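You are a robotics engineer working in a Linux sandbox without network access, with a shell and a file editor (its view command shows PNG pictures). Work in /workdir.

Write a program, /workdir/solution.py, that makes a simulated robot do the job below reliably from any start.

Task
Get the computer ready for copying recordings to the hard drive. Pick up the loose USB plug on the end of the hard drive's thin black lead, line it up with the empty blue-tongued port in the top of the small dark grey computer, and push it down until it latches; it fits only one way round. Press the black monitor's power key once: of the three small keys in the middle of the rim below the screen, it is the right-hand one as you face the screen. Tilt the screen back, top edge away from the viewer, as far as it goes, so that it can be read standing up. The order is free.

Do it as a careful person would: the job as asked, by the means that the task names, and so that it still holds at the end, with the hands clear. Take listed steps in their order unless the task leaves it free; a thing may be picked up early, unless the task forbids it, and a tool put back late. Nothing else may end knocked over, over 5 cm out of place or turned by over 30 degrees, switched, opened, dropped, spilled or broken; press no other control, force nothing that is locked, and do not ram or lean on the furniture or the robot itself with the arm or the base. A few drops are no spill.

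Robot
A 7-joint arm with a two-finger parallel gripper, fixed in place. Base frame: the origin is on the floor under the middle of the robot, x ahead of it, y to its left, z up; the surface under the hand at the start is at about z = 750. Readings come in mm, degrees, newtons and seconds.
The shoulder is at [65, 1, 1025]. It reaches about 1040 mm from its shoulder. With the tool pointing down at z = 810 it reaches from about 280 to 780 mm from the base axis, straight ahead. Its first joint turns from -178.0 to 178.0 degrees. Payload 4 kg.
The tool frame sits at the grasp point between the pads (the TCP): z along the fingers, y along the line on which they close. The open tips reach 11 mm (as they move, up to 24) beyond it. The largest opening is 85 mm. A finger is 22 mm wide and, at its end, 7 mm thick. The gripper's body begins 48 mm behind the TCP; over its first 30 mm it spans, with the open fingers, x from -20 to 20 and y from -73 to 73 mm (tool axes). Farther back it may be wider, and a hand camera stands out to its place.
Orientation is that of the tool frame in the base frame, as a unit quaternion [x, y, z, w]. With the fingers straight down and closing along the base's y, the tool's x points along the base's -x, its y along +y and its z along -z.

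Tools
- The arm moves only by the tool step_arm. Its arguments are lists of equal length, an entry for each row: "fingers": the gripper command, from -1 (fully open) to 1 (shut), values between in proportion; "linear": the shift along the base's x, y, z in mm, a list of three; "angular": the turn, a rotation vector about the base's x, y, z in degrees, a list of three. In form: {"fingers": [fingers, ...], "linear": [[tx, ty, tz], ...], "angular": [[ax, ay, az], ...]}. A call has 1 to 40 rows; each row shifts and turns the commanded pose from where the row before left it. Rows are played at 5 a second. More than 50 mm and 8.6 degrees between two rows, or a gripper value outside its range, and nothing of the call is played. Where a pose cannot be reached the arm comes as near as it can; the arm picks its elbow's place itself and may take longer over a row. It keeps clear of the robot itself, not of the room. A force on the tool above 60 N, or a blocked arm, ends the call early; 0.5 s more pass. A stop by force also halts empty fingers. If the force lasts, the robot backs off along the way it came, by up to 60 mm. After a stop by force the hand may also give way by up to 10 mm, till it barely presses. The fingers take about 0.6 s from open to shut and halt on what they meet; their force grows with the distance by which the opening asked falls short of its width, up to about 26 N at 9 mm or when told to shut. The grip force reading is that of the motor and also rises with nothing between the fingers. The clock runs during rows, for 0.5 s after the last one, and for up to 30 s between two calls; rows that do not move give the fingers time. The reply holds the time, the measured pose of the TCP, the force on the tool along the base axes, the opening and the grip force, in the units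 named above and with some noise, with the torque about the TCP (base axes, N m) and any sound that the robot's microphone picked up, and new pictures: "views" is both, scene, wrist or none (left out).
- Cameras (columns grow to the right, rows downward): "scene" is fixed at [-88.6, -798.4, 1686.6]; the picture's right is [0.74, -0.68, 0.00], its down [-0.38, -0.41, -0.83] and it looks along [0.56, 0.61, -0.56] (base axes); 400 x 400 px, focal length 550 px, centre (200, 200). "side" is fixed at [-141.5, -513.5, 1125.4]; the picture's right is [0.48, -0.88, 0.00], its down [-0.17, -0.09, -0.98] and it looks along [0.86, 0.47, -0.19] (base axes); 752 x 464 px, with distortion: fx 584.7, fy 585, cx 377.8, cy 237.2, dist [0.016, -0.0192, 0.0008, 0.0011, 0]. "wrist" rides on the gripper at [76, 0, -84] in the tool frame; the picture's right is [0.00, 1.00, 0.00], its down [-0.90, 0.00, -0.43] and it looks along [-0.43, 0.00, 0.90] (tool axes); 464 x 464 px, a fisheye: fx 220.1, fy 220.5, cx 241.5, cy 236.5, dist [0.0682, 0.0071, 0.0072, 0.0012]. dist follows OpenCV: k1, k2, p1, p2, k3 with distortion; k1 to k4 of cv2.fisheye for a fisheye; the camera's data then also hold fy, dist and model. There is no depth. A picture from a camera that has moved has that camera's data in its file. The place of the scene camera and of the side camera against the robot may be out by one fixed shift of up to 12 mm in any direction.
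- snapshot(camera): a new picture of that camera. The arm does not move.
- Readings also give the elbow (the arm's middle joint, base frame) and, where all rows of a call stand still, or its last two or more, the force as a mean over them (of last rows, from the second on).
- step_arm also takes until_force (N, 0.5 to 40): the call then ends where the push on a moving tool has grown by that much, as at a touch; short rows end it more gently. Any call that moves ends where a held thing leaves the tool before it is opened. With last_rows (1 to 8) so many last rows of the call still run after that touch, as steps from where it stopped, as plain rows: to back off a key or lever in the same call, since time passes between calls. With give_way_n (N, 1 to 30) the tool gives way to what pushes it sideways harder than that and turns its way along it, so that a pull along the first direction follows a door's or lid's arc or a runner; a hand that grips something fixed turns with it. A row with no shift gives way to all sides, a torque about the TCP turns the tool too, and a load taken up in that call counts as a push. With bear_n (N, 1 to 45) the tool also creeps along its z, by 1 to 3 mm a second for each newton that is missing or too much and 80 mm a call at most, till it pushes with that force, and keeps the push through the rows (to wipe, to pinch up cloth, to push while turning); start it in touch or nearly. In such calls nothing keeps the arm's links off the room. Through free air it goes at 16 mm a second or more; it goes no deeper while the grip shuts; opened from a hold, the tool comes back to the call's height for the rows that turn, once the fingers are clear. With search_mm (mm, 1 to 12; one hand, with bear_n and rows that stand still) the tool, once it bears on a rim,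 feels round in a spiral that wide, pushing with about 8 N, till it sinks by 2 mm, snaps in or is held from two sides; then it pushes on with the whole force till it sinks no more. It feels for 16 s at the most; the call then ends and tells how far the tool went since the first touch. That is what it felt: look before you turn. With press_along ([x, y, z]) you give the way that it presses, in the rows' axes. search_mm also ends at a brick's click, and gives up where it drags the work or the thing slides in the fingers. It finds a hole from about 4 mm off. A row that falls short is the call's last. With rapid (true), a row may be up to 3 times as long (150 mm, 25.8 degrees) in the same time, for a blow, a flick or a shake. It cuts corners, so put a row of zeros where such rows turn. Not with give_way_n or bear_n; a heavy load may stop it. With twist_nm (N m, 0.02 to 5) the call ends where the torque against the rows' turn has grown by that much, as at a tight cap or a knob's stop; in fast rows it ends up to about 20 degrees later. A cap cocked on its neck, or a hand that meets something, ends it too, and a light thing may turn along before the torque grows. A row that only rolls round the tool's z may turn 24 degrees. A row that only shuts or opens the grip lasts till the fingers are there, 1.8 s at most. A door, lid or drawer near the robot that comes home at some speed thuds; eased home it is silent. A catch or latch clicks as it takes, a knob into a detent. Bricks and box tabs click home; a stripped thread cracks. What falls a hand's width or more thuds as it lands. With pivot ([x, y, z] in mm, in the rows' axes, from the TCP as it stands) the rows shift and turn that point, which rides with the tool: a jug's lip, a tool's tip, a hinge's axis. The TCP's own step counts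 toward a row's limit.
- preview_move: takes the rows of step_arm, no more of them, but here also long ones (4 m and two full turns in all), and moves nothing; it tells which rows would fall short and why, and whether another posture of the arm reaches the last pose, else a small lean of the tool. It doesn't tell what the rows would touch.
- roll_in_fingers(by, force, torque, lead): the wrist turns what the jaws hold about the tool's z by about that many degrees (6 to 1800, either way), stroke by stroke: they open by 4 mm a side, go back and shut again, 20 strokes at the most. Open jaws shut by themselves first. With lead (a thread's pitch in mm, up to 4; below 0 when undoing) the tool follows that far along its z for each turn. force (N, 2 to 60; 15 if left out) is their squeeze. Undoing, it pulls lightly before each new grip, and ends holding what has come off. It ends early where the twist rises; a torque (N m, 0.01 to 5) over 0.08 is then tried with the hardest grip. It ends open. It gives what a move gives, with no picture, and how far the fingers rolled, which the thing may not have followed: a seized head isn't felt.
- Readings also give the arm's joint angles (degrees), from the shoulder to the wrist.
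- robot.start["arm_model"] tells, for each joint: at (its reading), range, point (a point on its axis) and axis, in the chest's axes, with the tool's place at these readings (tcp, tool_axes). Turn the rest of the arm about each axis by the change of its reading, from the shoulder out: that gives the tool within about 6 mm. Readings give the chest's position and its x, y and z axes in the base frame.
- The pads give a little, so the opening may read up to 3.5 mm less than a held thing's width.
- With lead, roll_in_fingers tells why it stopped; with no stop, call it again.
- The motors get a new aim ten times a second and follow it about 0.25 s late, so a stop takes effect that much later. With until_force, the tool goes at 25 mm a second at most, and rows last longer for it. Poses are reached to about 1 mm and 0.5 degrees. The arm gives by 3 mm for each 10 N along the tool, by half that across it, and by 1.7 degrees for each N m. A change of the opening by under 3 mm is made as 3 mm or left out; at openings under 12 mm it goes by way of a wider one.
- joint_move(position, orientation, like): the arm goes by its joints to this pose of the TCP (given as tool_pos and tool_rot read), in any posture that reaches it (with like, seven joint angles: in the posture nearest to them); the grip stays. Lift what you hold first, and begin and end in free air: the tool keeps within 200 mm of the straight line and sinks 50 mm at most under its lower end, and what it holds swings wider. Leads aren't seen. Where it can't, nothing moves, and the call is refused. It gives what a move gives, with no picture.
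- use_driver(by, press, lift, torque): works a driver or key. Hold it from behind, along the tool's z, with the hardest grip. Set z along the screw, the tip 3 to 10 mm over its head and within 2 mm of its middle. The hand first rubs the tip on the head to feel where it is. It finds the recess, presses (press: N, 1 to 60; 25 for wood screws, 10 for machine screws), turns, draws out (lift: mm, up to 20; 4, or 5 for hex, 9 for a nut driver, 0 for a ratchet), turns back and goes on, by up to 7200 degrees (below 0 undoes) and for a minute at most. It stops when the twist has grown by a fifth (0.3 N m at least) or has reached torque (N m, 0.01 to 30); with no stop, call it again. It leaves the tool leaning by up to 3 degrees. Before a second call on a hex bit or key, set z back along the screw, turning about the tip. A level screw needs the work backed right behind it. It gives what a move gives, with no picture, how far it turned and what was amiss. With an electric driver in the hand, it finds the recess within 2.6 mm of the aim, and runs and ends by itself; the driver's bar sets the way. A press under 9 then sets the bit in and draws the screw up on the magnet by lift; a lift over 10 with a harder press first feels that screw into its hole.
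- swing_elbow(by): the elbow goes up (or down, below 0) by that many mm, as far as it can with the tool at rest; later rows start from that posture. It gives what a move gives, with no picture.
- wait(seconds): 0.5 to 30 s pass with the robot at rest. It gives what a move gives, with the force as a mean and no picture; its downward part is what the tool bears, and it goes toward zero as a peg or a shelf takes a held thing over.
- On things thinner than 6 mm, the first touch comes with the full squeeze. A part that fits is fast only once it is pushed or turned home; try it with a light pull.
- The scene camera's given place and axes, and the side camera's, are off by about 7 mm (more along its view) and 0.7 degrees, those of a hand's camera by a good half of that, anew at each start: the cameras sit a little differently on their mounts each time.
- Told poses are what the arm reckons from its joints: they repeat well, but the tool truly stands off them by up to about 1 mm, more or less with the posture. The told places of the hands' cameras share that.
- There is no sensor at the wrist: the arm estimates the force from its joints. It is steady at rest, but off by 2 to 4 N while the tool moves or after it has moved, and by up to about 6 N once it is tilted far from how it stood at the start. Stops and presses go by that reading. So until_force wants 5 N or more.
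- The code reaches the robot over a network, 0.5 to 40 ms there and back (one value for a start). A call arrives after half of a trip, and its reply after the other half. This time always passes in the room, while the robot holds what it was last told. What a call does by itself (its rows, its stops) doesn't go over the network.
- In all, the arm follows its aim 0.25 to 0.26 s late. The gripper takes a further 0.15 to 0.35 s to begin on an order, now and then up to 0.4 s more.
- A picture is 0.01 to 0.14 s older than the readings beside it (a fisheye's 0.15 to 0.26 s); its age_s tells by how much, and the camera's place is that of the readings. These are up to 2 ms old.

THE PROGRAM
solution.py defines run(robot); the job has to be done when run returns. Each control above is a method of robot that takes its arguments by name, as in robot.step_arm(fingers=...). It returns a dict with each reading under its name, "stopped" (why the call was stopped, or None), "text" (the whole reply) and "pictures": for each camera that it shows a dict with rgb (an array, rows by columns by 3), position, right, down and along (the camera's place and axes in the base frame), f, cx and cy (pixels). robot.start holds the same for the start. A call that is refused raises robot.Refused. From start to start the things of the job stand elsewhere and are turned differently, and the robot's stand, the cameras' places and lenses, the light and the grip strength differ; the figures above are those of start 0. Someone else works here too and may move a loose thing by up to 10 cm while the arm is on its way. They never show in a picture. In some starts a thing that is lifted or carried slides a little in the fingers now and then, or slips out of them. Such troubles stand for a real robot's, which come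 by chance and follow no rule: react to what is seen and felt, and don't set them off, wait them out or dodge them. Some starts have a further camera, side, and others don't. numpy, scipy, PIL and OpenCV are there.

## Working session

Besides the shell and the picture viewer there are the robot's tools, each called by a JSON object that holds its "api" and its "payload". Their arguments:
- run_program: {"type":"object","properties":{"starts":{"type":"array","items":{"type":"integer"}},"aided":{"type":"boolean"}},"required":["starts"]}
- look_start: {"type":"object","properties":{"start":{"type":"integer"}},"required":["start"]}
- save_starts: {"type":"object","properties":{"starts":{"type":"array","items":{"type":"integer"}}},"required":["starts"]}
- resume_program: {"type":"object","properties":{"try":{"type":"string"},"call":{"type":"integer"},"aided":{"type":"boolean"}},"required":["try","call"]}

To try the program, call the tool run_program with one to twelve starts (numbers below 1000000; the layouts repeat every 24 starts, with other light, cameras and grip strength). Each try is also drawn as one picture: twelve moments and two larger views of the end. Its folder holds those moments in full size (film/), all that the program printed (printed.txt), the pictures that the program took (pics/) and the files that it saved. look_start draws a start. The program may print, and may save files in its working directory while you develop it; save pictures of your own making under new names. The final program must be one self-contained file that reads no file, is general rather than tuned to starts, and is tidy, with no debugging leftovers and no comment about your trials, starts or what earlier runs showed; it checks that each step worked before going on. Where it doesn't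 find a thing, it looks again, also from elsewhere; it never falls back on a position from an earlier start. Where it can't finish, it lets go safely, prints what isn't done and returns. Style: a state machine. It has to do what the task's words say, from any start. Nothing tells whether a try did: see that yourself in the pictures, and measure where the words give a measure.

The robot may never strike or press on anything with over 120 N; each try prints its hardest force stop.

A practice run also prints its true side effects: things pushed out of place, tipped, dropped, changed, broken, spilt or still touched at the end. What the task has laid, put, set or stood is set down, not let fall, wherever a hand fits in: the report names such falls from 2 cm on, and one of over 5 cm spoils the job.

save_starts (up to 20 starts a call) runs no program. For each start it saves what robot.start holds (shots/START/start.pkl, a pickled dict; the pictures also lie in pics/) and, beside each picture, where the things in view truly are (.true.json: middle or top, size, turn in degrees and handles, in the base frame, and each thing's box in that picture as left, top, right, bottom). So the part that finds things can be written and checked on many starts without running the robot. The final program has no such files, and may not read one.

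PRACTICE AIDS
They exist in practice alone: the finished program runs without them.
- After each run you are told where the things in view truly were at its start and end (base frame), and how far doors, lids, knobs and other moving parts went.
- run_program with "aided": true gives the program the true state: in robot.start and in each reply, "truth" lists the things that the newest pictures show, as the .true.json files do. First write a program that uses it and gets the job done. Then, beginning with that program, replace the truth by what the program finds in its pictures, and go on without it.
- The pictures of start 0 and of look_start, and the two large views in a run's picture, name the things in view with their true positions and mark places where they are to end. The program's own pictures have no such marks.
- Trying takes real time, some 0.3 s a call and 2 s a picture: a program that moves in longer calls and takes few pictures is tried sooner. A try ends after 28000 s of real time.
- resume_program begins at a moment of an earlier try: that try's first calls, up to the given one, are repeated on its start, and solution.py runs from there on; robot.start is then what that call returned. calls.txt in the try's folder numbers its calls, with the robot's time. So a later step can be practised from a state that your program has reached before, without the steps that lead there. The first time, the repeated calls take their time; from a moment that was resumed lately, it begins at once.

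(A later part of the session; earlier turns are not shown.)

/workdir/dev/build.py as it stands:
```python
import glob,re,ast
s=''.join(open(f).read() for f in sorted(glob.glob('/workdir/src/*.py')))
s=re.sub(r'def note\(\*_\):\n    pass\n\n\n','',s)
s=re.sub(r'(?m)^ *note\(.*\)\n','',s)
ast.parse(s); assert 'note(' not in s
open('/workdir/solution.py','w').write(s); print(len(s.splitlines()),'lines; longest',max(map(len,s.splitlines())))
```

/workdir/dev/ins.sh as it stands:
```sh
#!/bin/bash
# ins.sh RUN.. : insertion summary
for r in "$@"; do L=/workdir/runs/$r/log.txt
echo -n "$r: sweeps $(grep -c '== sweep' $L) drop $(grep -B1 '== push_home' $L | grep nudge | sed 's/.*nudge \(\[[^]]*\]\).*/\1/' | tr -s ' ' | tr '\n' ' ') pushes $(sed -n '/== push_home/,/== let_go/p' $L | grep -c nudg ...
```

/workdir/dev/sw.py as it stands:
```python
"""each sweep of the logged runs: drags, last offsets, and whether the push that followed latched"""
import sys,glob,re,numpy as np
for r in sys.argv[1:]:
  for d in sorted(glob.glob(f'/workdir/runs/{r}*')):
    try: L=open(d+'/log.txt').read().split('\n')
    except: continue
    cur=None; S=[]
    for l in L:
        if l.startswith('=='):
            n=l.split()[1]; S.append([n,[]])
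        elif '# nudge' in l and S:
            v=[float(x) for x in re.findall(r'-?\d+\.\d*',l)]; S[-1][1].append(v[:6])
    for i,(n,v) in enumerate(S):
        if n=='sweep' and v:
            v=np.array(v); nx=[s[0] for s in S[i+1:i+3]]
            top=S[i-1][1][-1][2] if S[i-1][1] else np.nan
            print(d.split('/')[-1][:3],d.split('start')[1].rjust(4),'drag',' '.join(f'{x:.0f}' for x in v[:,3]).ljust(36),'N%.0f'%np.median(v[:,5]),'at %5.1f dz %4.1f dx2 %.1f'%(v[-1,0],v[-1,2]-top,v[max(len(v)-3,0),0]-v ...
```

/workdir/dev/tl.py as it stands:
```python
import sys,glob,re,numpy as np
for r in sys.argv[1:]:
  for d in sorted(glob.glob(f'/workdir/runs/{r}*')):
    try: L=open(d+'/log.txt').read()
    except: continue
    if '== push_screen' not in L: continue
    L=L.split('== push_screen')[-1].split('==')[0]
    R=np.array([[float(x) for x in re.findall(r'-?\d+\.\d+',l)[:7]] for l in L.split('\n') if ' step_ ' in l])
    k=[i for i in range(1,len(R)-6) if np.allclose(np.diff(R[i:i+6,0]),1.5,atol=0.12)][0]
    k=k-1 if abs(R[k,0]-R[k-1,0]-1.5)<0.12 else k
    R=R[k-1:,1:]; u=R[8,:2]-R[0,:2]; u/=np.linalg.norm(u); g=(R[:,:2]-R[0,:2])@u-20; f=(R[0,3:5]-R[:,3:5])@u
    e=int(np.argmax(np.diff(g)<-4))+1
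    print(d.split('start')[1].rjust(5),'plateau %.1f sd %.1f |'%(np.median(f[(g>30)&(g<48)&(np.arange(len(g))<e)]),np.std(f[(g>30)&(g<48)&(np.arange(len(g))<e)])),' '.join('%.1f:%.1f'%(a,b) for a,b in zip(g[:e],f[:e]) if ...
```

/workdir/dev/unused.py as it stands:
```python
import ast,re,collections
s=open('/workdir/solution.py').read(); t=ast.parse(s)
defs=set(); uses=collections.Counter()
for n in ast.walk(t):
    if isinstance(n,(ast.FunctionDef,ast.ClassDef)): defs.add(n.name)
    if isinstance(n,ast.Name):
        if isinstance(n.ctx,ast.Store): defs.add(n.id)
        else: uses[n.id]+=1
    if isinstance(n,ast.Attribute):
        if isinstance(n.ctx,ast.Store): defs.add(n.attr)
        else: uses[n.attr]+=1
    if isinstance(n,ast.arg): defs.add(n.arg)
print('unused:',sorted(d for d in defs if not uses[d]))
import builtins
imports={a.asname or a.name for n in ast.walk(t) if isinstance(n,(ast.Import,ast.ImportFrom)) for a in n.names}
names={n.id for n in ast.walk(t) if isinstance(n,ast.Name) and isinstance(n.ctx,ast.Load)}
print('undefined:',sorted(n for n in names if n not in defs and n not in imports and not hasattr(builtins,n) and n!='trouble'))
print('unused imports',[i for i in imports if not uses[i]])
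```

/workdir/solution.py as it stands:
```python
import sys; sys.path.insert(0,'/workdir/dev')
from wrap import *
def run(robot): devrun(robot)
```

{"api": "run_program", "payload": {"starts": [24551,252], "aided": true}}

```text
start 24551: the program ran to its end; ended at 311 s after 173 calls; force stops 0; side effects: none; picture: runs/101_start24551/film.png
truly, at the start (base frame, mm): hard drive plug middle [200.0, -495.0, 757.0], turned -12.0 degrees; small computer middle [688.0, -568.0, 815.0], turned -141.0 degrees; monitor power key middle [193.0, -756.0, 820.0], slid to -0.0 (shut 0.0, open 1.0); monitor screen middle [214.0, -757.0, 962.0], turned to 0.0 degrees (shut -15.0, open 4.0); side cutting pliers middle [52.0, -517.0, 757.0], turned -135.0 degrees; pliers handle middle [110.0, -574.0, 758.0], turned to -0.0 degrees (shut 0.0, open 62.0); long white string offcut middle [-20.0, -534.0, 754.0]; medium white string offcut middle [88.0, -579.0, 752.0]; tuner display middle [157.0, -644.0, 800.0], turned to -0.0 degrees (shut -150.0, open 150.0); medium white string offcut middle [-15.0, -561.0, 756.0]; mahogany ukulele c string tuning peg middle [101.0, -621.0, 768.0], turned to -0.0 degrees (shut 0.0, open 360.0)
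truly, at the end (base frame, mm): hard drive plug middle [664.0, -497.0, 891.0], turned -140.0 degrees; small computer middle [688.0, -568.0, 815.0], turned -141.0 degrees; monitor power key middle [171.0, -751.0, 836.0], slid to -0.0 (shut 0.0, open 1.0); monitor screen middle [227.0, -761.0, 968.0], turned to -15.0 degrees (shut -15.0, open 4.0); computer power button middle [611.0, -540.0, 881.0], slid to -0.0 (shut 0.0, open 2.0); hard drive lead middle [549.0, -511.0, 823.0]; video plug middle [671.0, -659.0, 895.0], turned -141.0 degrees; external hard drive middle [471.0, -576.0, 758.0], turned -136.0 degrees; capo lever middle [710.0, -406.0, 755.0], turned to 0.0 degrees (shut 0.0, open -24.0); ukulele capo middle [725.0, -382.0, 755.0], turned -134.0 degrees; monitor video lead middle [466.0, -692.0, 785.0]; spruce ukulele e string tuning peg middle [627.0, -218.0, 765.0], turned to 0.0 degrees (shut 0.0, open 360.0); computer plug middle [678.0, -833.0, 880.0], turned -135.0 degrees; spruce ukulele a string tuning peg middle [651.0, -194.0, 774.0], turned to 0.0 degrees (shut 0.0, open 360.0); monitor cord middle [424.0, -720.0, 763.0]; computer cord middle [688.0, -768.0, 776.0]
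truly, parts that move: monitor power key slides from 0 (shut) to 1 (open) mm: -0 at the start, -0 to -0 on the way, -0 at the end; monitor screen turns from -15 (shut) to 4 (open) degrees: 0 at the start, -15 to 0.2 on the way, -15 at the end; pliers handle turns from 0 (shut) to 62 (open) degrees: -0 at the start, -0 to -0 on the way, -0 at the end; tuner display turns from -150 (shut) to 150 (open) degrees: -0 at the start, -0 to -0 on the way, -0 at the end; mahogany ukulele c string tuning peg turns from 0 (shut) to 360 (open) degrees: -0 at the start, -0 to -0 on the way, -0 at the end; computer power button slides from 0 (shut) to 2 (open) mm: -0 at the start, -0 to -0 on the way, -0 at the end; capo lever turns from 0 (shut) to -24 (open) degrees: 0 at the start, 0 to 0 on the way, 0 at the end; spruce ukulele c string tuning peg turns from 0 (shut) to 360 (open) degrees: -0 at the start, -0 to -0 on the way, -0 at the end
END []

start 252: the program ran to its end; ended at 334 s after 177 calls; force stops 0; side effects: none; picture: runs/101_start252/film.png
truly, at the start (base frame, mm): hard drive plug middle [236.0, -460.0, 757.0], turned -12.0 degrees; small computer middle [670.0, -479.0, 815.0], turned -123.0 degrees; monitor power key middle [228.0, -721.0, 820.0], slid to -0.0 (shut 0.0, open 1.0); monitor screen middle [249.0, -721.0, 962.0], turned to 0.0 degrees (shut -15.0, open 4.0); long white string offcut middle [16.0, -499.0, 754.0]; long white string offcut middle [-78.0, -548.0, 755.0]; felt pick middle [-126.0, -552.0, 754.0], turned -135.0 degrees; torn plain string sleeve middle [-50.0, -542.0, 752.0], its own corners [[-62.0, -480.0, 752.0], [-113.0, -548.0, 752.0], [-57.0, -609.0, 752.0], [21.0, -535.0, 752.0]], 100% lying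 open; medium white string offcut middle [20.0, -526.0, 756.0]; side cutting pliers middle [88.0, -482.0, 757.0], turned -135.0 degrees; thin old black string middle [-36.0, -584.0, 757.0]; medium old black string middle [-93.0, -598.0, 753.0]; peach-dot string sleeve middle [-42.0, -591.0, 752.0], its own corners [[-52.0, -524.0, 752.0], [-109.0, -603.0, 752.0], [-32.0, -660.0, 752.0], [26.0, -578.0, 752.0]], 100% lying open; opened string packet middle [2.0, -587.0, 755.0], turned -97.0 degrees; long old black string middle [-47.0, -611.0, 757.0]; short old black string middle [-87.0, -626.0, 755.0]
truly, at the end (base frame, mm): hard drive plug middle [624.0, -420.0, 891.0], turned -122.0 degrees; small computer middle [670.0, -479.0, 815.0], turned -123.0 degrees; monitor power key middle [206.0, -716.0, 836.0], slid to -0.0 (shut 0.0, open 1.0); monitor screen middle [262.0, -725.0, 968.0], turned to -15.0 degrees (shut -15.0, open 4.0); computer power button middle [588.0, -476.0, 881.0], slid to -0.0 (shut 0.0, open 2.0); hard drive lead middle [544.0, -426.0, 822.0]; video plug middle [682.0, -571.0, 895.0], turned -123.0 degrees; external hard drive middle [506.0, -541.0, 758.0], turned -135.0 degrees; capo lever middle [745.0, -371.0, 755.0], turned to 0.0 degrees (shut 0.0, open -24.0); ukulele capo middle [760.0, -347.0, 755.0], turned -134.0 degrees; spruce ukulele c string tuning peg middle [722.0, -243.0, 766.0], turned to -0.0 degrees (shut 0.0, open 360.0); monitor video lead middle [498.0, -642.0, 785.0]; spruce ukulele e string tuning peg middle [663.0, -183.0, 765.0], turned to 0.0 degrees (shut 0.0, open 360.0); spruce ukulele g string tuning peg middle [746.0, -218.0, 774.0], turned to -0.0 degrees (shut 0.0, open 360.0); spruce ukulele a string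 tuning peg middle [687.0, -159.0, 774.0], turned to 0.0 degrees (shut 0.0, open 360.0); monitor cord middle [459.0, -684.0, 763.0]
truly, parts that move: monitor power key slides from 0 (shut) to 1 (open) mm: -0 at the start, -0 to -0 on the way, -0 at the end; monitor screen turns from -15 (shut) to 4 (open) degrees: 0 at the start, -15 to 0.3 on the way, -15 at the end; tuner display turns from -150 (shut) to 150 (open) degrees: -0 at the start, -0 to -0 on the way, -0 at the end; pliers handle turns from 0 (shut) to 62 (open) degrees: -0 at the start, -0 to -0 on the way, -0 at the end; mahogany ukulele c string tuning peg turns from 0 (shut) to 360 (open) degrees: -0 at the start, -0 to -0 on the way, -0 at the end; mahogany ukulele g string tuning peg turns from 0 (shut) to 360 (open) degrees: -0 at the start, -0 to -0 on the way, -0 at the end; monitor dimmer key slides from 0 (shut) to 1 (open) mm: -0 at the start, -0 to -0 on the way, -0 at the end; monitor brighter key slides from 0 (shut) to 1 (open) mm: -0 at the start, -0 to -0 on the way, -0 at the end
END []
```

```bash
cd /workdir && python3 dev/tl.py 101; python3 dev/sw.py 101
```

```text
24551 plateau 8.9 sd 0.1 | 48.7:8.6 50.8:8.7 53.1:8.3 55.5:8.0 57.8:7.9 58.7:8.7
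  252 plateau 7.4 sd 0.3 | 49.5:6.5 51.3:6.2 53.1:6.2 55.6:6.3 58.1:6.7 58.8:8.0
101 24551 drag 2 3 4 4 4 4 4 5 4                    N2 at  -1.4 dz -2.9 dx2 3.8 OK 10
101  252 drag 0 2 2 2 2 2 2 2                      N4 at  -0.2 dz -2.4 dx2 3.6 OK 9
```

```bash
cd /workdir; python3 - <<'E'
import cv2,glob,numpy as np
T=[]
for r in ('094_start24249','094_start24501','094_start24050','094_start24401'):
    d='/workdir/runs/'+r
    c=[l.split() for l in open(d+'/calls.txt')]; t=[float(x[1]) for x in c]
    print(r,[(i+1) for i in range(66,len(t)-60) if t[i]-t[i-1]>4.4 and c[i][3]=='step_arm'], [i+1 for i in range(66,len(t)) if c[i][3]=='joint_move'][:6])
    p=sorted(glob.glob(d+'/pics/*_wrist.png'))[-6]
    i=cv2.resize(cv2.imread(p)[230:360,190:300],None,fx=2.5,fy=2.5,interpolation=cv2.INTER_CUBIC); T.append(np.clip(255*(i/255.)**0.6,0,255).astype(np.uint8))
cv2.imwrite('/workdir/view/a.png',np.hstack(T))
E
```

```text
094_start24249 [79, 126, 172] [75, 76, 217, 218, 219, 220]
094_start24501 [69, 86, 107, 136] [82, 83, 175, 176, 178, 180]
094_start24050 [73, 89] [67, 85, 86, 123, 124, 125]
094_start24401 [68, 84] [80, 81, 117, 118, 119, 120]
```

View /workdir/view/a.png

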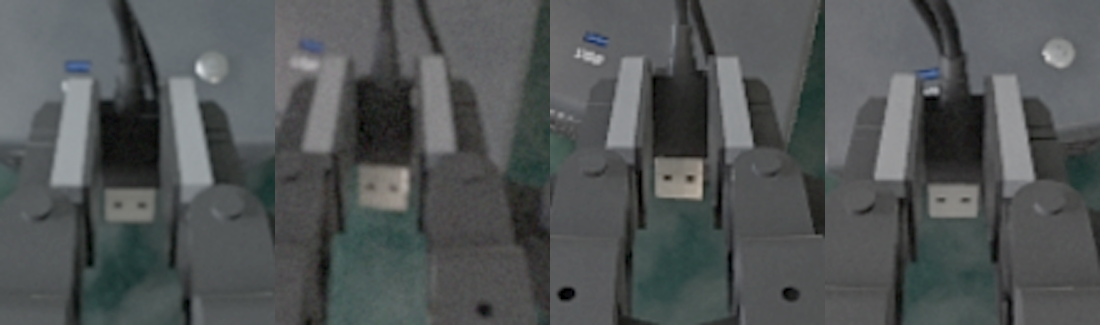

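{"api": "run_program", "payload": {"starts": [24249,24501], "aided": true}}

```text
start 24249: the program ran to its end; ended at 356 s after 184 calls; force stops 0; side effects: none; picture: runs/102_start24249/film.png
truly, at the start (base frame, mm): hard drive plug middle [442.0, -159.0, 757.0], turned 33.0 degrees; small computer middle [886.0, 126.0, 815.0], turned -82.0 degrees; monitor power key middle [621.0, -348.0, 820.0], slid to -0.0 (shut 0.0, open 1.0); monitor screen middle [636.0, -334.0, 962.0], turned to 0.0 degrees (shut -15.0, open 4.0); spruce ukulele e string tuning peg middle [548.0, 339.0, 765.0], turned to 0.0 degrees (shut 0.0, open 360.0); hard drive lead middle [540.0, -27.0, 753.0]
truly, at the end (base frame, mm): hard drive plug middle [813.0, 142.0, 891.0], turned -82.0 degrees; small computer middle [886.0, 126.0, 815.0], turned -82.0 degrees; monitor power key middle [602.0, -360.0, 836.0], slid to -0.0 (shut 0.0, open 1.0); monitor screen middle [648.0, -327.0, 968.0], turned to -15.0 degrees (shut -15.0, open 4.0); computer power button middle [822.0, 75.0, 881.0], slid to -0.0 (shut 0.0, open 2.0); hard drive lead middle [727.0, 69.0, 825.0]; video plug middle [955.0, 63.0, 895.0], turned -82.0 degrees; external hard drive middle [692.0, -22.0, 758.0], turned -93.0 degrees; capo lever middle [739.0, 265.0, 755.0], turned to 0.0 degrees (shut 0.0, open -24.0); monitor video lead middle [782.0, -108.0, 786.0]; ukulele capo middle [732.0, 292.0, 755.0], turned -90.0 degrees; computer plug middle [1018.0, -60.0, 880.0], turned -90.0 degrees; monitor cord middle [759.0, -159.0, 763.0]; computer cord middle [1008.0, 9.0, 778.0]; spruce ukulele e string tuning peg middle [548.0, 339.0, 765.0], turned to 0.0 degrees (shut 0.0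, open 360.0); headphones middle [905.0, 300.0, 1377.0], turned -90.0 degrees
truly, parts that move: monitor power key slides from 0 (shut) to 1 (open) mm: -0 at the start, -0 to -0 on the way, -0 at the end; monitor screen turns from -15 (shut) to 4 (open) degrees: 0 at the start, -15 to 0.5 on the way, -15 at the end; spruce ukulele e string tuning peg turns from 0 (shut) to 360 (open) degrees: 0 at the start, 0 to 0 on the way, 0 at the end; computer power button slides from 0 (shut) to 2 (open) mm: -0 at the start, -0 to -0 on the way, -0 at the end; capo lever turns from 0 (shut) to -24 (open) degrees: 0 at the start, 0 to 0 on the way, 0 at the end; tuner display turns from -150 (shut) to 150 (open) degrees: -0 at the start, -0 to -0 on the way, -0 at the end; pliers handle turns from 0 (shut) to 62 (open) degrees: -0 at the start, -0 to -0 on the way, -0 at the end; mahogany ukulele c string tuning peg turns from 0 (shut) to 360 (open) degrees: -0 at the start, -0 to -0 on the way, -0 at the end
END []

start 24501: the program ran to its end; ended at 453 s after 268 calls; force stops 0; side effects: none; picture: runs/102_start24501/film.png
truly, at the start (base frame, mm): hard drive plug middle [442.0, -209.0, 757.0], turned 33.0 degrees; small computer middle [905.0, 158.0, 815.0], turned -95.0 degrees; monitor screen middle [636.0, -384.0, 962.0], turned to 0.0 degrees (shut -15.0, open 4.0)
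truly, at the end (base frame, mm): hard drive plug middle [838.0, 189.0, 891.0], turned -95.0 degrees; small computer middle [905.0, 158.0, 815.0], turned -95.0 degrees; monitor power key middle [602.0, -410.0, 836.0], slid to -0.0 (shut 0.0, open 1.0); monitor screen middle [648.0, -377.0, 968.0], turned to -15.0 degrees (shut -15.0, open 4.0); computer power button middle [831.0, 122.0, 881.0], slid to -0.0 (shut 0.0, open 2.0); hard drive lead middle [783.0, 131.0, 841.0]; video plug middle [959.0, 82.0, 895.0], turned -95.0 degrees; capo lever middle [739.0, 215.0, 755.0], turned to 0.0 degrees (shut 0.0, open -24.0); ukulele capo middle [732.0, 242.0, 755.0], turned -89.0 degrees; external hard drive middle [733.0, -27.0, 758.0], turned -148.0 degrees; monitor video lead middle [782.0, -124.0, 786.0]; wax tin lid middle [785.0, 385.0, 768.0], turned -90.0 degrees; stubby screwdriver middle [925.0, 320.0, 766.0], turned -65.0 degrees; wax tin middle [785.0, 385.0, 760.0], turned -90.0 degrees; computer cord middle [1013.0, -7.0, 792.0]; computer plug middle [1018.0, -110.0, 880.0], turned -90.0 degrees
truly, parts that move: monitor screen turns from -15 (shut) to 4 (open) degrees: 0 at the start, -15 to 0.4 on the way, -15 at the end; tuner display turns from -150 (shut) to 150 (open) degrees: -0 at the start, -0 to -0 on the way, -0 at the end; computer power button slides from 0 (shut) to 2 (open) mm: -0 at the start, -0 to -0 on the way, -0 at the end; capo lever turns from 0 (shut) to -24 (open) degrees: 0 at the start, 0 to 0 on the way, 0 at the end; spruce ukulele a string tuning peg turns from 0 (shut) to 360 (open) degrees: 0 at the start, 0 to 0 on the way, 0 at the end; pliers handle turns from 0 (shut) to 62 (open) degrees: -0 at the start, -0 to -0 on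 the way, -0 at the end; mahogany ukulele c string tuning peg turns from 0 (shut) to 360 (open) degrees: -0 at the start, -0 to -0 on the way, -0 at the end; mahogany ukulele g string tuning peg turns from 0 (shut) to 360 (open) degrees: -0 at the start, -0 to -0 on the way, -0 at the end
END []
```

```bash
cd /workdir && python3 dev/tl.py 102; python3 dev/sw.py 102; dev/ins.sh 102_start24249 102_start24501 | cut -c1-150
```

```text
24249 plateau 8.5 sd 0.5 | 47.5:8.5 49.6:8.5 51.5:8.9 53.7:10.1 56.2:7.5 58.1:6.8 59.2:6.8 59.3:10.2
24501 plateau 7.9 sd 0.3 | 47.0:7.7 48.4:7.5 50.7:7.5 53.0:6.6 55.8:5.7 57.9:5.6 59.1:7.3 59.4:9.5
102 24249 drag 3 4 4 4 3 3 4 5                      N4 at  -0.0 dz -2.4 dx2 3.0 OK 10
102 24501 drag 2 5 6 6 6 5 5 6 4 5 5 5 4 4 5 6      N7 at -10.8 dz -0.3 dx2 2.6 lift_tip/touch_top 4
102 24501 drag 2 3 4 3 4 3 4 4 4 4 4 4 3 6 9 9      N3 at  -5.2 dz -0.3 dx2 1.9 push_home/lift_tip 30
102 24501 drag 1 1 2 0 1 2 2 1 2 3 2 3              N3 at  -1.0 dz -2.9 dx2 3.2 OK 10
102_start24249: sweeps 1 drop [-0. 0.1 -2.9]  pushes 10 last [ 0.4 0.6 -12.6] [-1.6 -0.6 15. ]  L 0.23  port 0.6 heard: click'  
102_start24501: sweeps 3 drop [-5.2 1.1 -0. ] [-1. -0.6 -3.1]  pushes 60 last [ -1. -0.3 -12.4] [-0.1 0.1 14.4]  L 0.31 0.2  port 0.38 heard: click'  
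```

```bash
cd /workdir && python3 dev/build.py && cp solution.py dev/final_103.py && python3 dev/unused.py; wc -l solution.py; python3 -m py_compile solution.py && echo ok; grep -n "open(\|np.load\|pickle\|truth\|imwrite\|imread" solution.py
```

```text
1220 lines; longest 120
unused: ['_', '__init__']
undefined: []
unused imports []
1220 solution.py
ok
```

```bash
cd /workdir && sed -n 1,420p solution.py
```

```text
"""Plugs the hard drive into the computer, presses the monitor's power key and tilts the screen back.

Everything is found with the hand camera. The plug is first laid on a bare spot and gripped anew, so that it
points down when the hand reaches out to the port; the last millimetres to the port are felt, not seen.
Lengths are in mm, angles in degrees and forces in N.
"""
import collections
import contextlib
import itertools

import cv2
import numpy as np
from scipy import ndimage
from scipy.optimize import least_squares
from scipy.spatial.transform import Rotation

UP = np.array([0.0, 0.0, 1.0])
DESK = 750.0


# ---------------------------------------------------------------- geometry

def unit(v):
    v = np.asarray(v, float)
    return v / np.linalg.norm(v)


def level(v):
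    """The horizontal part of a vector."""
    return np.asarray(v, float) * [1, 1, 0]


def heading(deg):
    return np.array([np.cos(np.radians(deg)), np.sin(np.radians(deg)), 0.0])


def azimuth(v):
    return np.degrees(np.arctan2(v[1], v[0]))


def wrap(deg):
    return (deg + 180) % 360 - 180


def turn(axis, deg):
    return Rotation.from_rotvec(unit(axis) * np.radians(deg)).as_matrix()


def frame(z, x):
    """Tool axes (as columns) with the fingers along z and the camera on the side x."""
    z = unit(z)
    x = unit(np.asarray(x, float) - z * np.dot(x, z))
    return np.column_stack([x, np.cross(z, x), z])


def leaning(az, lean):
    """Tool axes that point down, raised by `lean` degrees toward `az`, with the camera on top."""
    return turn(heading(az - 90), lean) @ frame(-UP, heading(az))


def corners(*spans):
    return np.array(list(itertools.product(*spans)), float)


# ---------------------------------------------------------------- cameras

# Corner points (tool frame) of what the hand camera sees of an open finger, and of the palm.
FINGER_OUTLINES = [corners((-12, 12), (41, 53), (13, -28)),
                   np.vstack([corners((20,), (36, 76), (-26,)), corners((20,), (4, 90), (-80,))])]
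PALM_OUTLINE = corners((22,), (-45, 45), (-66, -95))


class View:
    """A picture of the hand's fisheye, with the tool's pose and the camera's mount on the tool."""

    def __init__(self, picture, tcp, tool, mount):
        self.picture, self.rgb = picture, picture["rgb"]
        self.focal = np.array([picture["f"], picture["fy"]])
        self.centre = np.array([picture["cx"], picture["cy"]]) - 0.5
        self.dist = picture["dist"]
        self.tcp, self.tool = tcp, tool
        self.position, self.axes = tcp + tool @ mount[0], tool @ mount[1]

    def clear(self):
        """1 where the picture shows the room, 0 on the lens's rim and on the open hand."""
        mask = np.zeros(self.rgb.shape[:2], np.float32)
        cv2.circle(mask, np.rint(self.centre).astype(int).tolist(), int(1.15 * self.focal[0]), 1, -1)
        for outline in [PALM_OUTLINE] + [o * [1, side, 1] for o in FINGER_OUTLINES for side in (-1, 1)]:
            hull = cv2.convexHull(np.rint(self.project(self.tcp + outline @ self.tool.T)).astype(np.int32))
            cv2.fillConvexPoly(mask, hull, 0)
        return cv2.erode(mask, np.ones((7, 7)), borderValue=0)

    def project(self, points):
        q = (np.asarray(points, float) - self.position) @ self.axes
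        r = np.hypot(q[..., 0], q[..., 1]) + 1e-9
        a = np.arctan2(r, q[..., 2])
        k, s = self.dist, a * a
        bent = a * (1 + s * (k[0] + s * (k[1] + s * (k[2] + s * k[3]))))
        return self.centre + self.focal * q[..., :2] * (bent / r)[..., None]

    def sample(self, image, points):
        """The values of an image of this view at an array (rows, columns, 3) of points."""
        uv = self.project(points).astype(np.float32)
        return cv2.remap(image, uv[..., 0], uv[..., 1], cv2.INTER_LINEAR)

    def pixel_size(self, point):
        return np.linalg.norm(point - self.position) / self.focal[0]


def plane_grid(centre, half, step, ex=(1, 0, 0), ey=(0, 1, 0)):
    """Points of a square patch; columns run along ex and rows along ey."""
    n = int(round(half / step))
    s = np.arange(-n, n + 1) * step
    return centre + s[None, :, None] * np.asarray(ex) + s[:, None, None] * np.asarray(ey)


def blur(image, sigma):
    return cv2.GaussianBlur(image, (0, 0), sigma)


# ---------------------------------------------------------------- the arm and its camera

class Trouble(Exception):
    """A step did not work out as it should."""


class Unreachable(Trouble):
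    """There is no free way to a pose; the arm has not moved."""


# The hand camera's nominal mount, and four holes in the open fingers' links (tool frame).
MOUNT = np.array([76.0, 0.0, -84.0])
MOUNT_AXES = turn([0, 1, 0], -25.5) @ np.array([[0, -1, 0], [1, 0, 0], [0, 0, 1.0]])
LINK_HOLES = np.array([[18, -29.95, -54], [18, -24.2, -60.65], [18, 29.95, -54], [18, 24.2, -60.65]])


def mounting(error):
    """The camera's place and axes in the tool frame, given its shift (mm) and turn (degrees)."""
    return MOUNT + error[:3], MOUNT_AXES @ Rotation.from_rotvec(np.radians(error[3:])).as_matrix()


def mount_error(picture):
    """How far the camera sits off its nominal mount, from where it sees the holes."""
    def holes(error, shifts=0):
        return View(picture, np.zeros(3), np.eye(3), mounting(error)).project(LINK_HOLES - shifts)

    grey = np.log(picture["rgb"].astype(np.float32).mean(2) + 8)
    dark = blur(grey, 4.5) - blur(grey, 1.8)
    across = np.arange(-14, 14.1, 0.7)
    uv = holes(np.zeros(6), (corners(across, across, np.arange(-24, 24.1, 1.5)) @ MOUNT_AXES.T)[:, None])
    depth = ndimage.map_coordinates(dark, [uv[..., 1], uv[..., 0]], order=1)
    seen = []
    for u, v in np.rint(uv[(np.minimum(depth, 0.15).sum(1) + depth.min(1)).argmax()]).astype(int):
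        row, col = np.unravel_index(dark[v - 4:v + 5, u - 4:u + 5].argmax(), (9, 9))
        u, v = u + col - 4, v + row - 4
        seen.append([u + summit(dark[v, u - 1:u + 2]), v + summit(dark[v - 1:v + 2, u])])
    return least_squares(lambda e: np.r_[(holes(e) - seen).ravel() / 0.4, e[3:] / 0.25], np.zeros(6)).x


def summit(three):
    """Where the parabola through three neighbouring values peaks, counted from the middle one."""
    a, b, c = three
    return float(np.clip(0.5 * (a - c) / min(a - 2 * b + c, -1e-9), -1, 1))


class Arm:
    """Moves to absolute poses and keeps the latest readings."""

    def __init__(self, robot):
        self.robot, self.reply, self.fingers = robot, robot.start, -1.0
        self.mount, self.heard = mounting(np.zeros(6)), ""
        self.planner = Planner(robot.start)
        self.aim = self.position, self.axes

    @property
    def position(self):
        return np.array(self.reply["tool_pos"], float)

    @property
    def axes(self):
        return Rotation.from_quat(self.reply["tool_rot"]).as_matrix()

    @property
    def joints(self):
        return np.array(self.reply["joint angles"], float)

    @property
    def force(self):
        return np.array(self.reply["contact_force"], float)

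    @property
    def opening(self):
        return self.reply["opening"]

    def rows(self, linear, angular, **options):
        self.reply = self.robot.step_arm(
            fingers=[self.fingers] * len(linear), linear=np.asarray(linear).tolist(),
            angular=np.asarray(angular).tolist(), **options)
        self.heard += "".join(line for line in self.reply["text"].splitlines() if line.startswith("heard"))
        position, axes = self.aim
        for spin in Rotation.from_rotvec(np.radians(angular)).as_matrix():
            axes = spin @ axes
        self.aim = position + np.sum(linear, 0), axes
        if self.reply["stopped"] or "bear_n" in options or np.linalg.norm(self.aim[0] - self.position) > 8:
            self.aim = self.position, self.axes
        return self.reply["stopped"]

    def hold(self, count, **options):
        return self.rows(np.zeros((count, 3)), np.zeros((count, 3)), **options)

    def move(self, position=None, axes=None, step=35.0, **options):
        """A straight move; returns why it was stopped, or None."""
        self.aim = (self.aim[0] + self.position) / 2, self.axes
        shift = np.zeros(3) if position is None else position - self.aim[0]
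        spin = np.zeros(3) if axes is None else np.degrees(
            Rotation.from_matrix(axes @ self.aim[1].T).as_rotvec())
        count = int(max(np.linalg.norm(shift) / step, np.linalg.norm(spin) / 6)) + 1
        for done in range(0, count, 40):
            n = min(40, count - done)
            if self.rows([shift / count] * n, [spin / count] * n, **options):
                break
        return self.reply["stopped"]

    def go(self, position, axes=None, step=35.0):
        """A move through free air that has to arrive."""
        for _ in range(3):
            if self.move(position, axes, step):
                raise Trouble(self.reply["stopped"])
            if np.linalg.norm(position - self.position) < 1.5:
                return
            self.aim = self.position, self.axes
        if np.linalg.norm(position - self.position) > 5:
            raise Trouble("a pose is out of reach")

    def follow(self, route, position, axes):
        """Goes by the joints along a list of postures, the last of which reaches the given pose."""
        stops = []
        for a, b in zip(route, route[1:]):
            stops += list(np.linspace(a, b, int(np.abs(b - a).max() / 60) + 2)[1:])
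        for joints in stops:
            place, turned = (position, axes) if joints is stops[-1] else self.planner.forward(joints)[:2]
            self.reply = self.robot.joint_move(
                position=place.tolist(), like=joints.tolist(),
                orientation=Rotation.from_matrix(turned).as_quat().tolist())
            self.aim = self.position, self.axes
            if self.reply["stopped"] or np.linalg.norm(self.force) > 25:
                raise Trouble("the arm has met something on its way")

    def travel(self, position, axes, room=10):
        """Goes to a pose on a way that keeps clear of the known obstacles."""
        for goal in self.planner.postures(position, axes, self.joints, room):
            route = self.planner.route(self.joints, goal)
            if route:
                with contextlib.suppress(self.robot.Refused):
                    return self.follow(route, position, axes)
        raise Unreachable("no free way to a pose")

    def grip(self, opening, count=5):
        self.fingers = 1 - 2 * opening / 85
        return self.hold(count)

    def look(self):
        self.hold(3, views="wrist")
        return View(self.reply["pictures"]["wrist"], self.position, self.axes, self.mount)


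# ---------------------------------------------------------------- postures and clearance

# Balls (tool frame, radius) that cover the wrist, the gripper and the camera.
HAND_BALLS = np.array([[0, 0, -250, 50], [0, 0, -190, 48], [0, 0, -135, 46], [0, 0, -90, 42],
                       [60, 28, -160, 30], [60, -28, -160, 30], [80, 0, -90, 24], [-46, 0, -128, 26],
                       [0, 54, -48, 26], [0, -54, -48, 26], [0, 46, -4, 18], [0, -46, -4, 18],
                       [0, 0, 10, 16]], float)


class Box:
    """An upright obstacle."""

    def __init__(self, centre, yaw, size):
        self.centre, self.half = np.asarray(centre, float), np.asarray(size) / 2
        self.axes = turn(UP, yaw)

    def distance(self, points):
        beyond = np.abs((points - self.centre) @ self.axes) - self.half
        return np.linalg.norm(np.maximum(beyond, 0), axis=-1)


class Planner:
    """Finds postures of the arm, and ways between them, that keep clear of the known obstacles."""

    def __init__(self, start):
        model, chest = start["arm_model"], np.array(start["chest position"])
        self.zero, self.limits = np.array(model["at"]), np.array(model["range"])
        self.pivots = np.array(model["point"]) + chest
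        self.hinges = np.array([unit(a) for a in model["axis"]])
        self.tcp, self.tool = np.array(model["tcp"]) + chest, np.array(model["tool_axes"]).T
        self.obstacles = {}

    def forward(self, joints):
        """The TCP, the tool's axes, and a point on and the direction of each joint's axis."""
        turns = Rotation.from_rotvec(self.hinges * np.radians(joints - self.zero)[:, None]).as_matrix()
        spin, shift, pivots, hinges = np.eye(3), np.zeros(3), [], []
        for pivot, hinge, local in zip(self.pivots, self.hinges, turns):
            pivots.append(spin @ pivot + shift)
            hinges.append(spin @ hinge)
            shift, spin = shift + spin @ (pivot - local @ pivot), spin @ local
        return spin @ self.tcp + shift, spin @ self.tool, np.array(pivots), np.array(hinges)

    def solve(self, position, axes, seed):
        """The posture near `seed`, with the same third joint, that reaches a pose; or None."""
        joints, free = np.array(seed, float), [0, 1, 3, 4, 5, 6]
        for _ in range(40):
            tcp, tool, pivots, hinges = self.forward(joints)
            error = np.r_[(position - tcp) / 300, cv2.Rodrigues(axes @ tool.T)[0].ravel()]
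            if np.linalg.norm(error) < 2e-3:
                joints = (joints + 180) % 360 - 180
                return joints if self.slack(joints) > 0 else None
            jacobian = np.vstack([np.cross(hinges, tcp - pivots).T / 300, hinges.T])[:, free]
            change = jacobian.T @ np.linalg.solve(jacobian @ jacobian.T + 1e-3 * np.eye(6), error)
            joints[free] += np.degrees(change) * min(1, 0.5 / np.abs(change).max())
        return None

    def slack(self, joints):
        """Degrees left to the nearest joint limit; a straight elbow, or one swung far back, counts as one."""
        return min((joints - self.limits[:, 0]).min(), (self.limits[:, 1] - joints).min(),
                   joints[3] - 12, joints[1] + 30)

    def clearance(self, joints):
        tcp, tool, pivots, _ = self.forward(joints)
        links = np.vstack([np.linspace(pivots[1], pivots[3], 7)[3:], np.linspace(pivots[3], pivots[5], 6)])
        centres = np.vstack([links, tcp + HAND_BALLS[:, :3] @ tool.T])
        radii = np.r_[np.full(len(links), 55.0), HAND_BALLS[:, 3]]
        gaps = [(box.distance(centres) - radii).min() for box in self.obstacles.values()]
        return min(gaps + [(centres[:, 2] - radii - DESK - 15).min()])

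    def postures(self, position, axes, near, room=10):
        """Postures for a pose, the roomiest and nearest to `near` first."""
        found = []
        swing = azimuth(position - 310 * axes[:, 2] - self.pivots[1])
        for third, bend in itertools.product((0, -20, 20, -45, 45), (60, -40)):
            joints = self.solve(position, axes, [swing + third / 2, 35, third, 100, 0, bend, 0])
            if joints is None or any(np.abs(joints - other).max() < 3 for _, other in found):
                continue
            if self.clearance(joints) > room:
                cost = (abs(third) + 0.1 * np.abs(joints - near).sum() + 2 * max(20 - abs(joints[5]), 0)
                        + max(abs(joints[4]) - 80, 0)
                        + 4 * max(25 - self.slack(joints), 0) + 2 * max(40 - self.clearance(joints), 0))
                found.append((cost, joints))
        return [joints for _, joints in sorted(found, key=lambda f: f[0])]

    def is_free(self, a, b):
        count = int(np.abs(b - a).max() / 4) + 2
        steps = np.arange(count)
        needed = np.minimum(self.clearance(a) - 3 + 2 * steps, self.clearance(b) - 3 + 2 * steps[::-1])
        return all(self.clearance(joints) >= min(gap, 45) for joints, gap in zip(np.linspace(a, b, count), needed))

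    def detours(self, joints):
        """Ways out of a posture: none, straight back, up, and up to high above the table."""
        tcp, tool = self.forward(joints)[:2]
        back = self.solve(tcp - 90 * tool[:, 2] + 30 * UP, tool, joints)
        raised = self.solve(tcp + 150 * UP - 60 * unit(level(tcp)), tool, joints)
        high = np.array([joints[0], -8, 0, 78, 0, 85, 0])
        ways = [[], [back], [raised], [high], [back, high], [raised, high]]
        return [way for way in ways if all(via is not None for via in way)
                and all(self.is_free(a, b) for a, b in zip([joints] + way, way))]

    def route(self, a, b):
        """The shortest free list of postures from a to b that was found; or None."""
        if self.is_free(a, b):
            return [a, b]
        pairs = [([a] + out, into[::-1] + [b]) for out in self.detours(a) for into in self.detours(b)]
        for first, second in sorted(pairs, key=lambda p: np.abs(np.diff(p[0] + p[1], axis=0)).sum()):
            if self.is_free(first[-1], second[0]):
                return first + second
        return None


# ---------------------------------------------------------------- finding the monitor and the computer

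MONITOR_TOP, MONITOR_SIZE = DESK + 365, (21.0, 446.0)
COMPUTER_TOP, COMPUTER_SIZE = DESK + 130, (161.0, 210.0)


def tones(view):
    """Log brightness, and how much redder than green, of each pixel."""
    rgb = np.log(view.rgb.astype(np.float32) + 12)
    return np.dstack([rgb.mean(2), blur(rgb[..., 0] - rgb[..., 1], 0.7)])


def edge_field(views, grid):
    """Edges that the views agree on in a level patch, as (cos, sin) of twice their normal's angle."""
    total, seen = 0, 0.7
    for view in views:
        patch = blur(view.sample(blur(tones(view), 0.8), grid), 0.7) * [1, 2]
        clear = view.sample(view.clear(), grid)
        down, across = np.gradient(patch, axis=(0, 1))
        doubled = ((across + 1j * down) ** 2).sum(2)
        total, seen = total + clear * doubled / (np.abs(doubled) + 0.03 ** 2), seen + clear
    return np.dstack([(total / seen).real, (total / seen).imag]).astype(np.float32)


def spun(image, yaw):
    """A square patch resampled so that its columns run along `yaw`."""
    middle = (len(image) - 1) / 2
    return cv2.warpAffine(image, cv2.getRotationMatrix2D((middle, middle), float(yaw), 1), image.shape[:2])


def shifted(image, right, down):
    """At each pixel, the value that lies so far from it."""
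    return cv2.warpAffine(image, np.float32([[1, 0, -right], [0, 1, -down]]), image.shape[::-1])


def find_top(views, centre, reach, size, yaws, step=3.0):
    """The clearest level rectangle of a size within `reach` of `centre`: its score, middle and yaw."""
    half = reach + np.hypot(*size) / 2
    field = edge_field(views, plane_grid(centre, half, step))
    (depth, width), best = np.array(size) / step, (-np.inf, centre, 0.0)
    for yaw in yaws:
        facing = spun(field, yaw) @ heading(2 * yaw)[:2].astype(np.float32)
        thirds = cv2.blur(facing, (1, int(width / 6) * 2 + 1))
```

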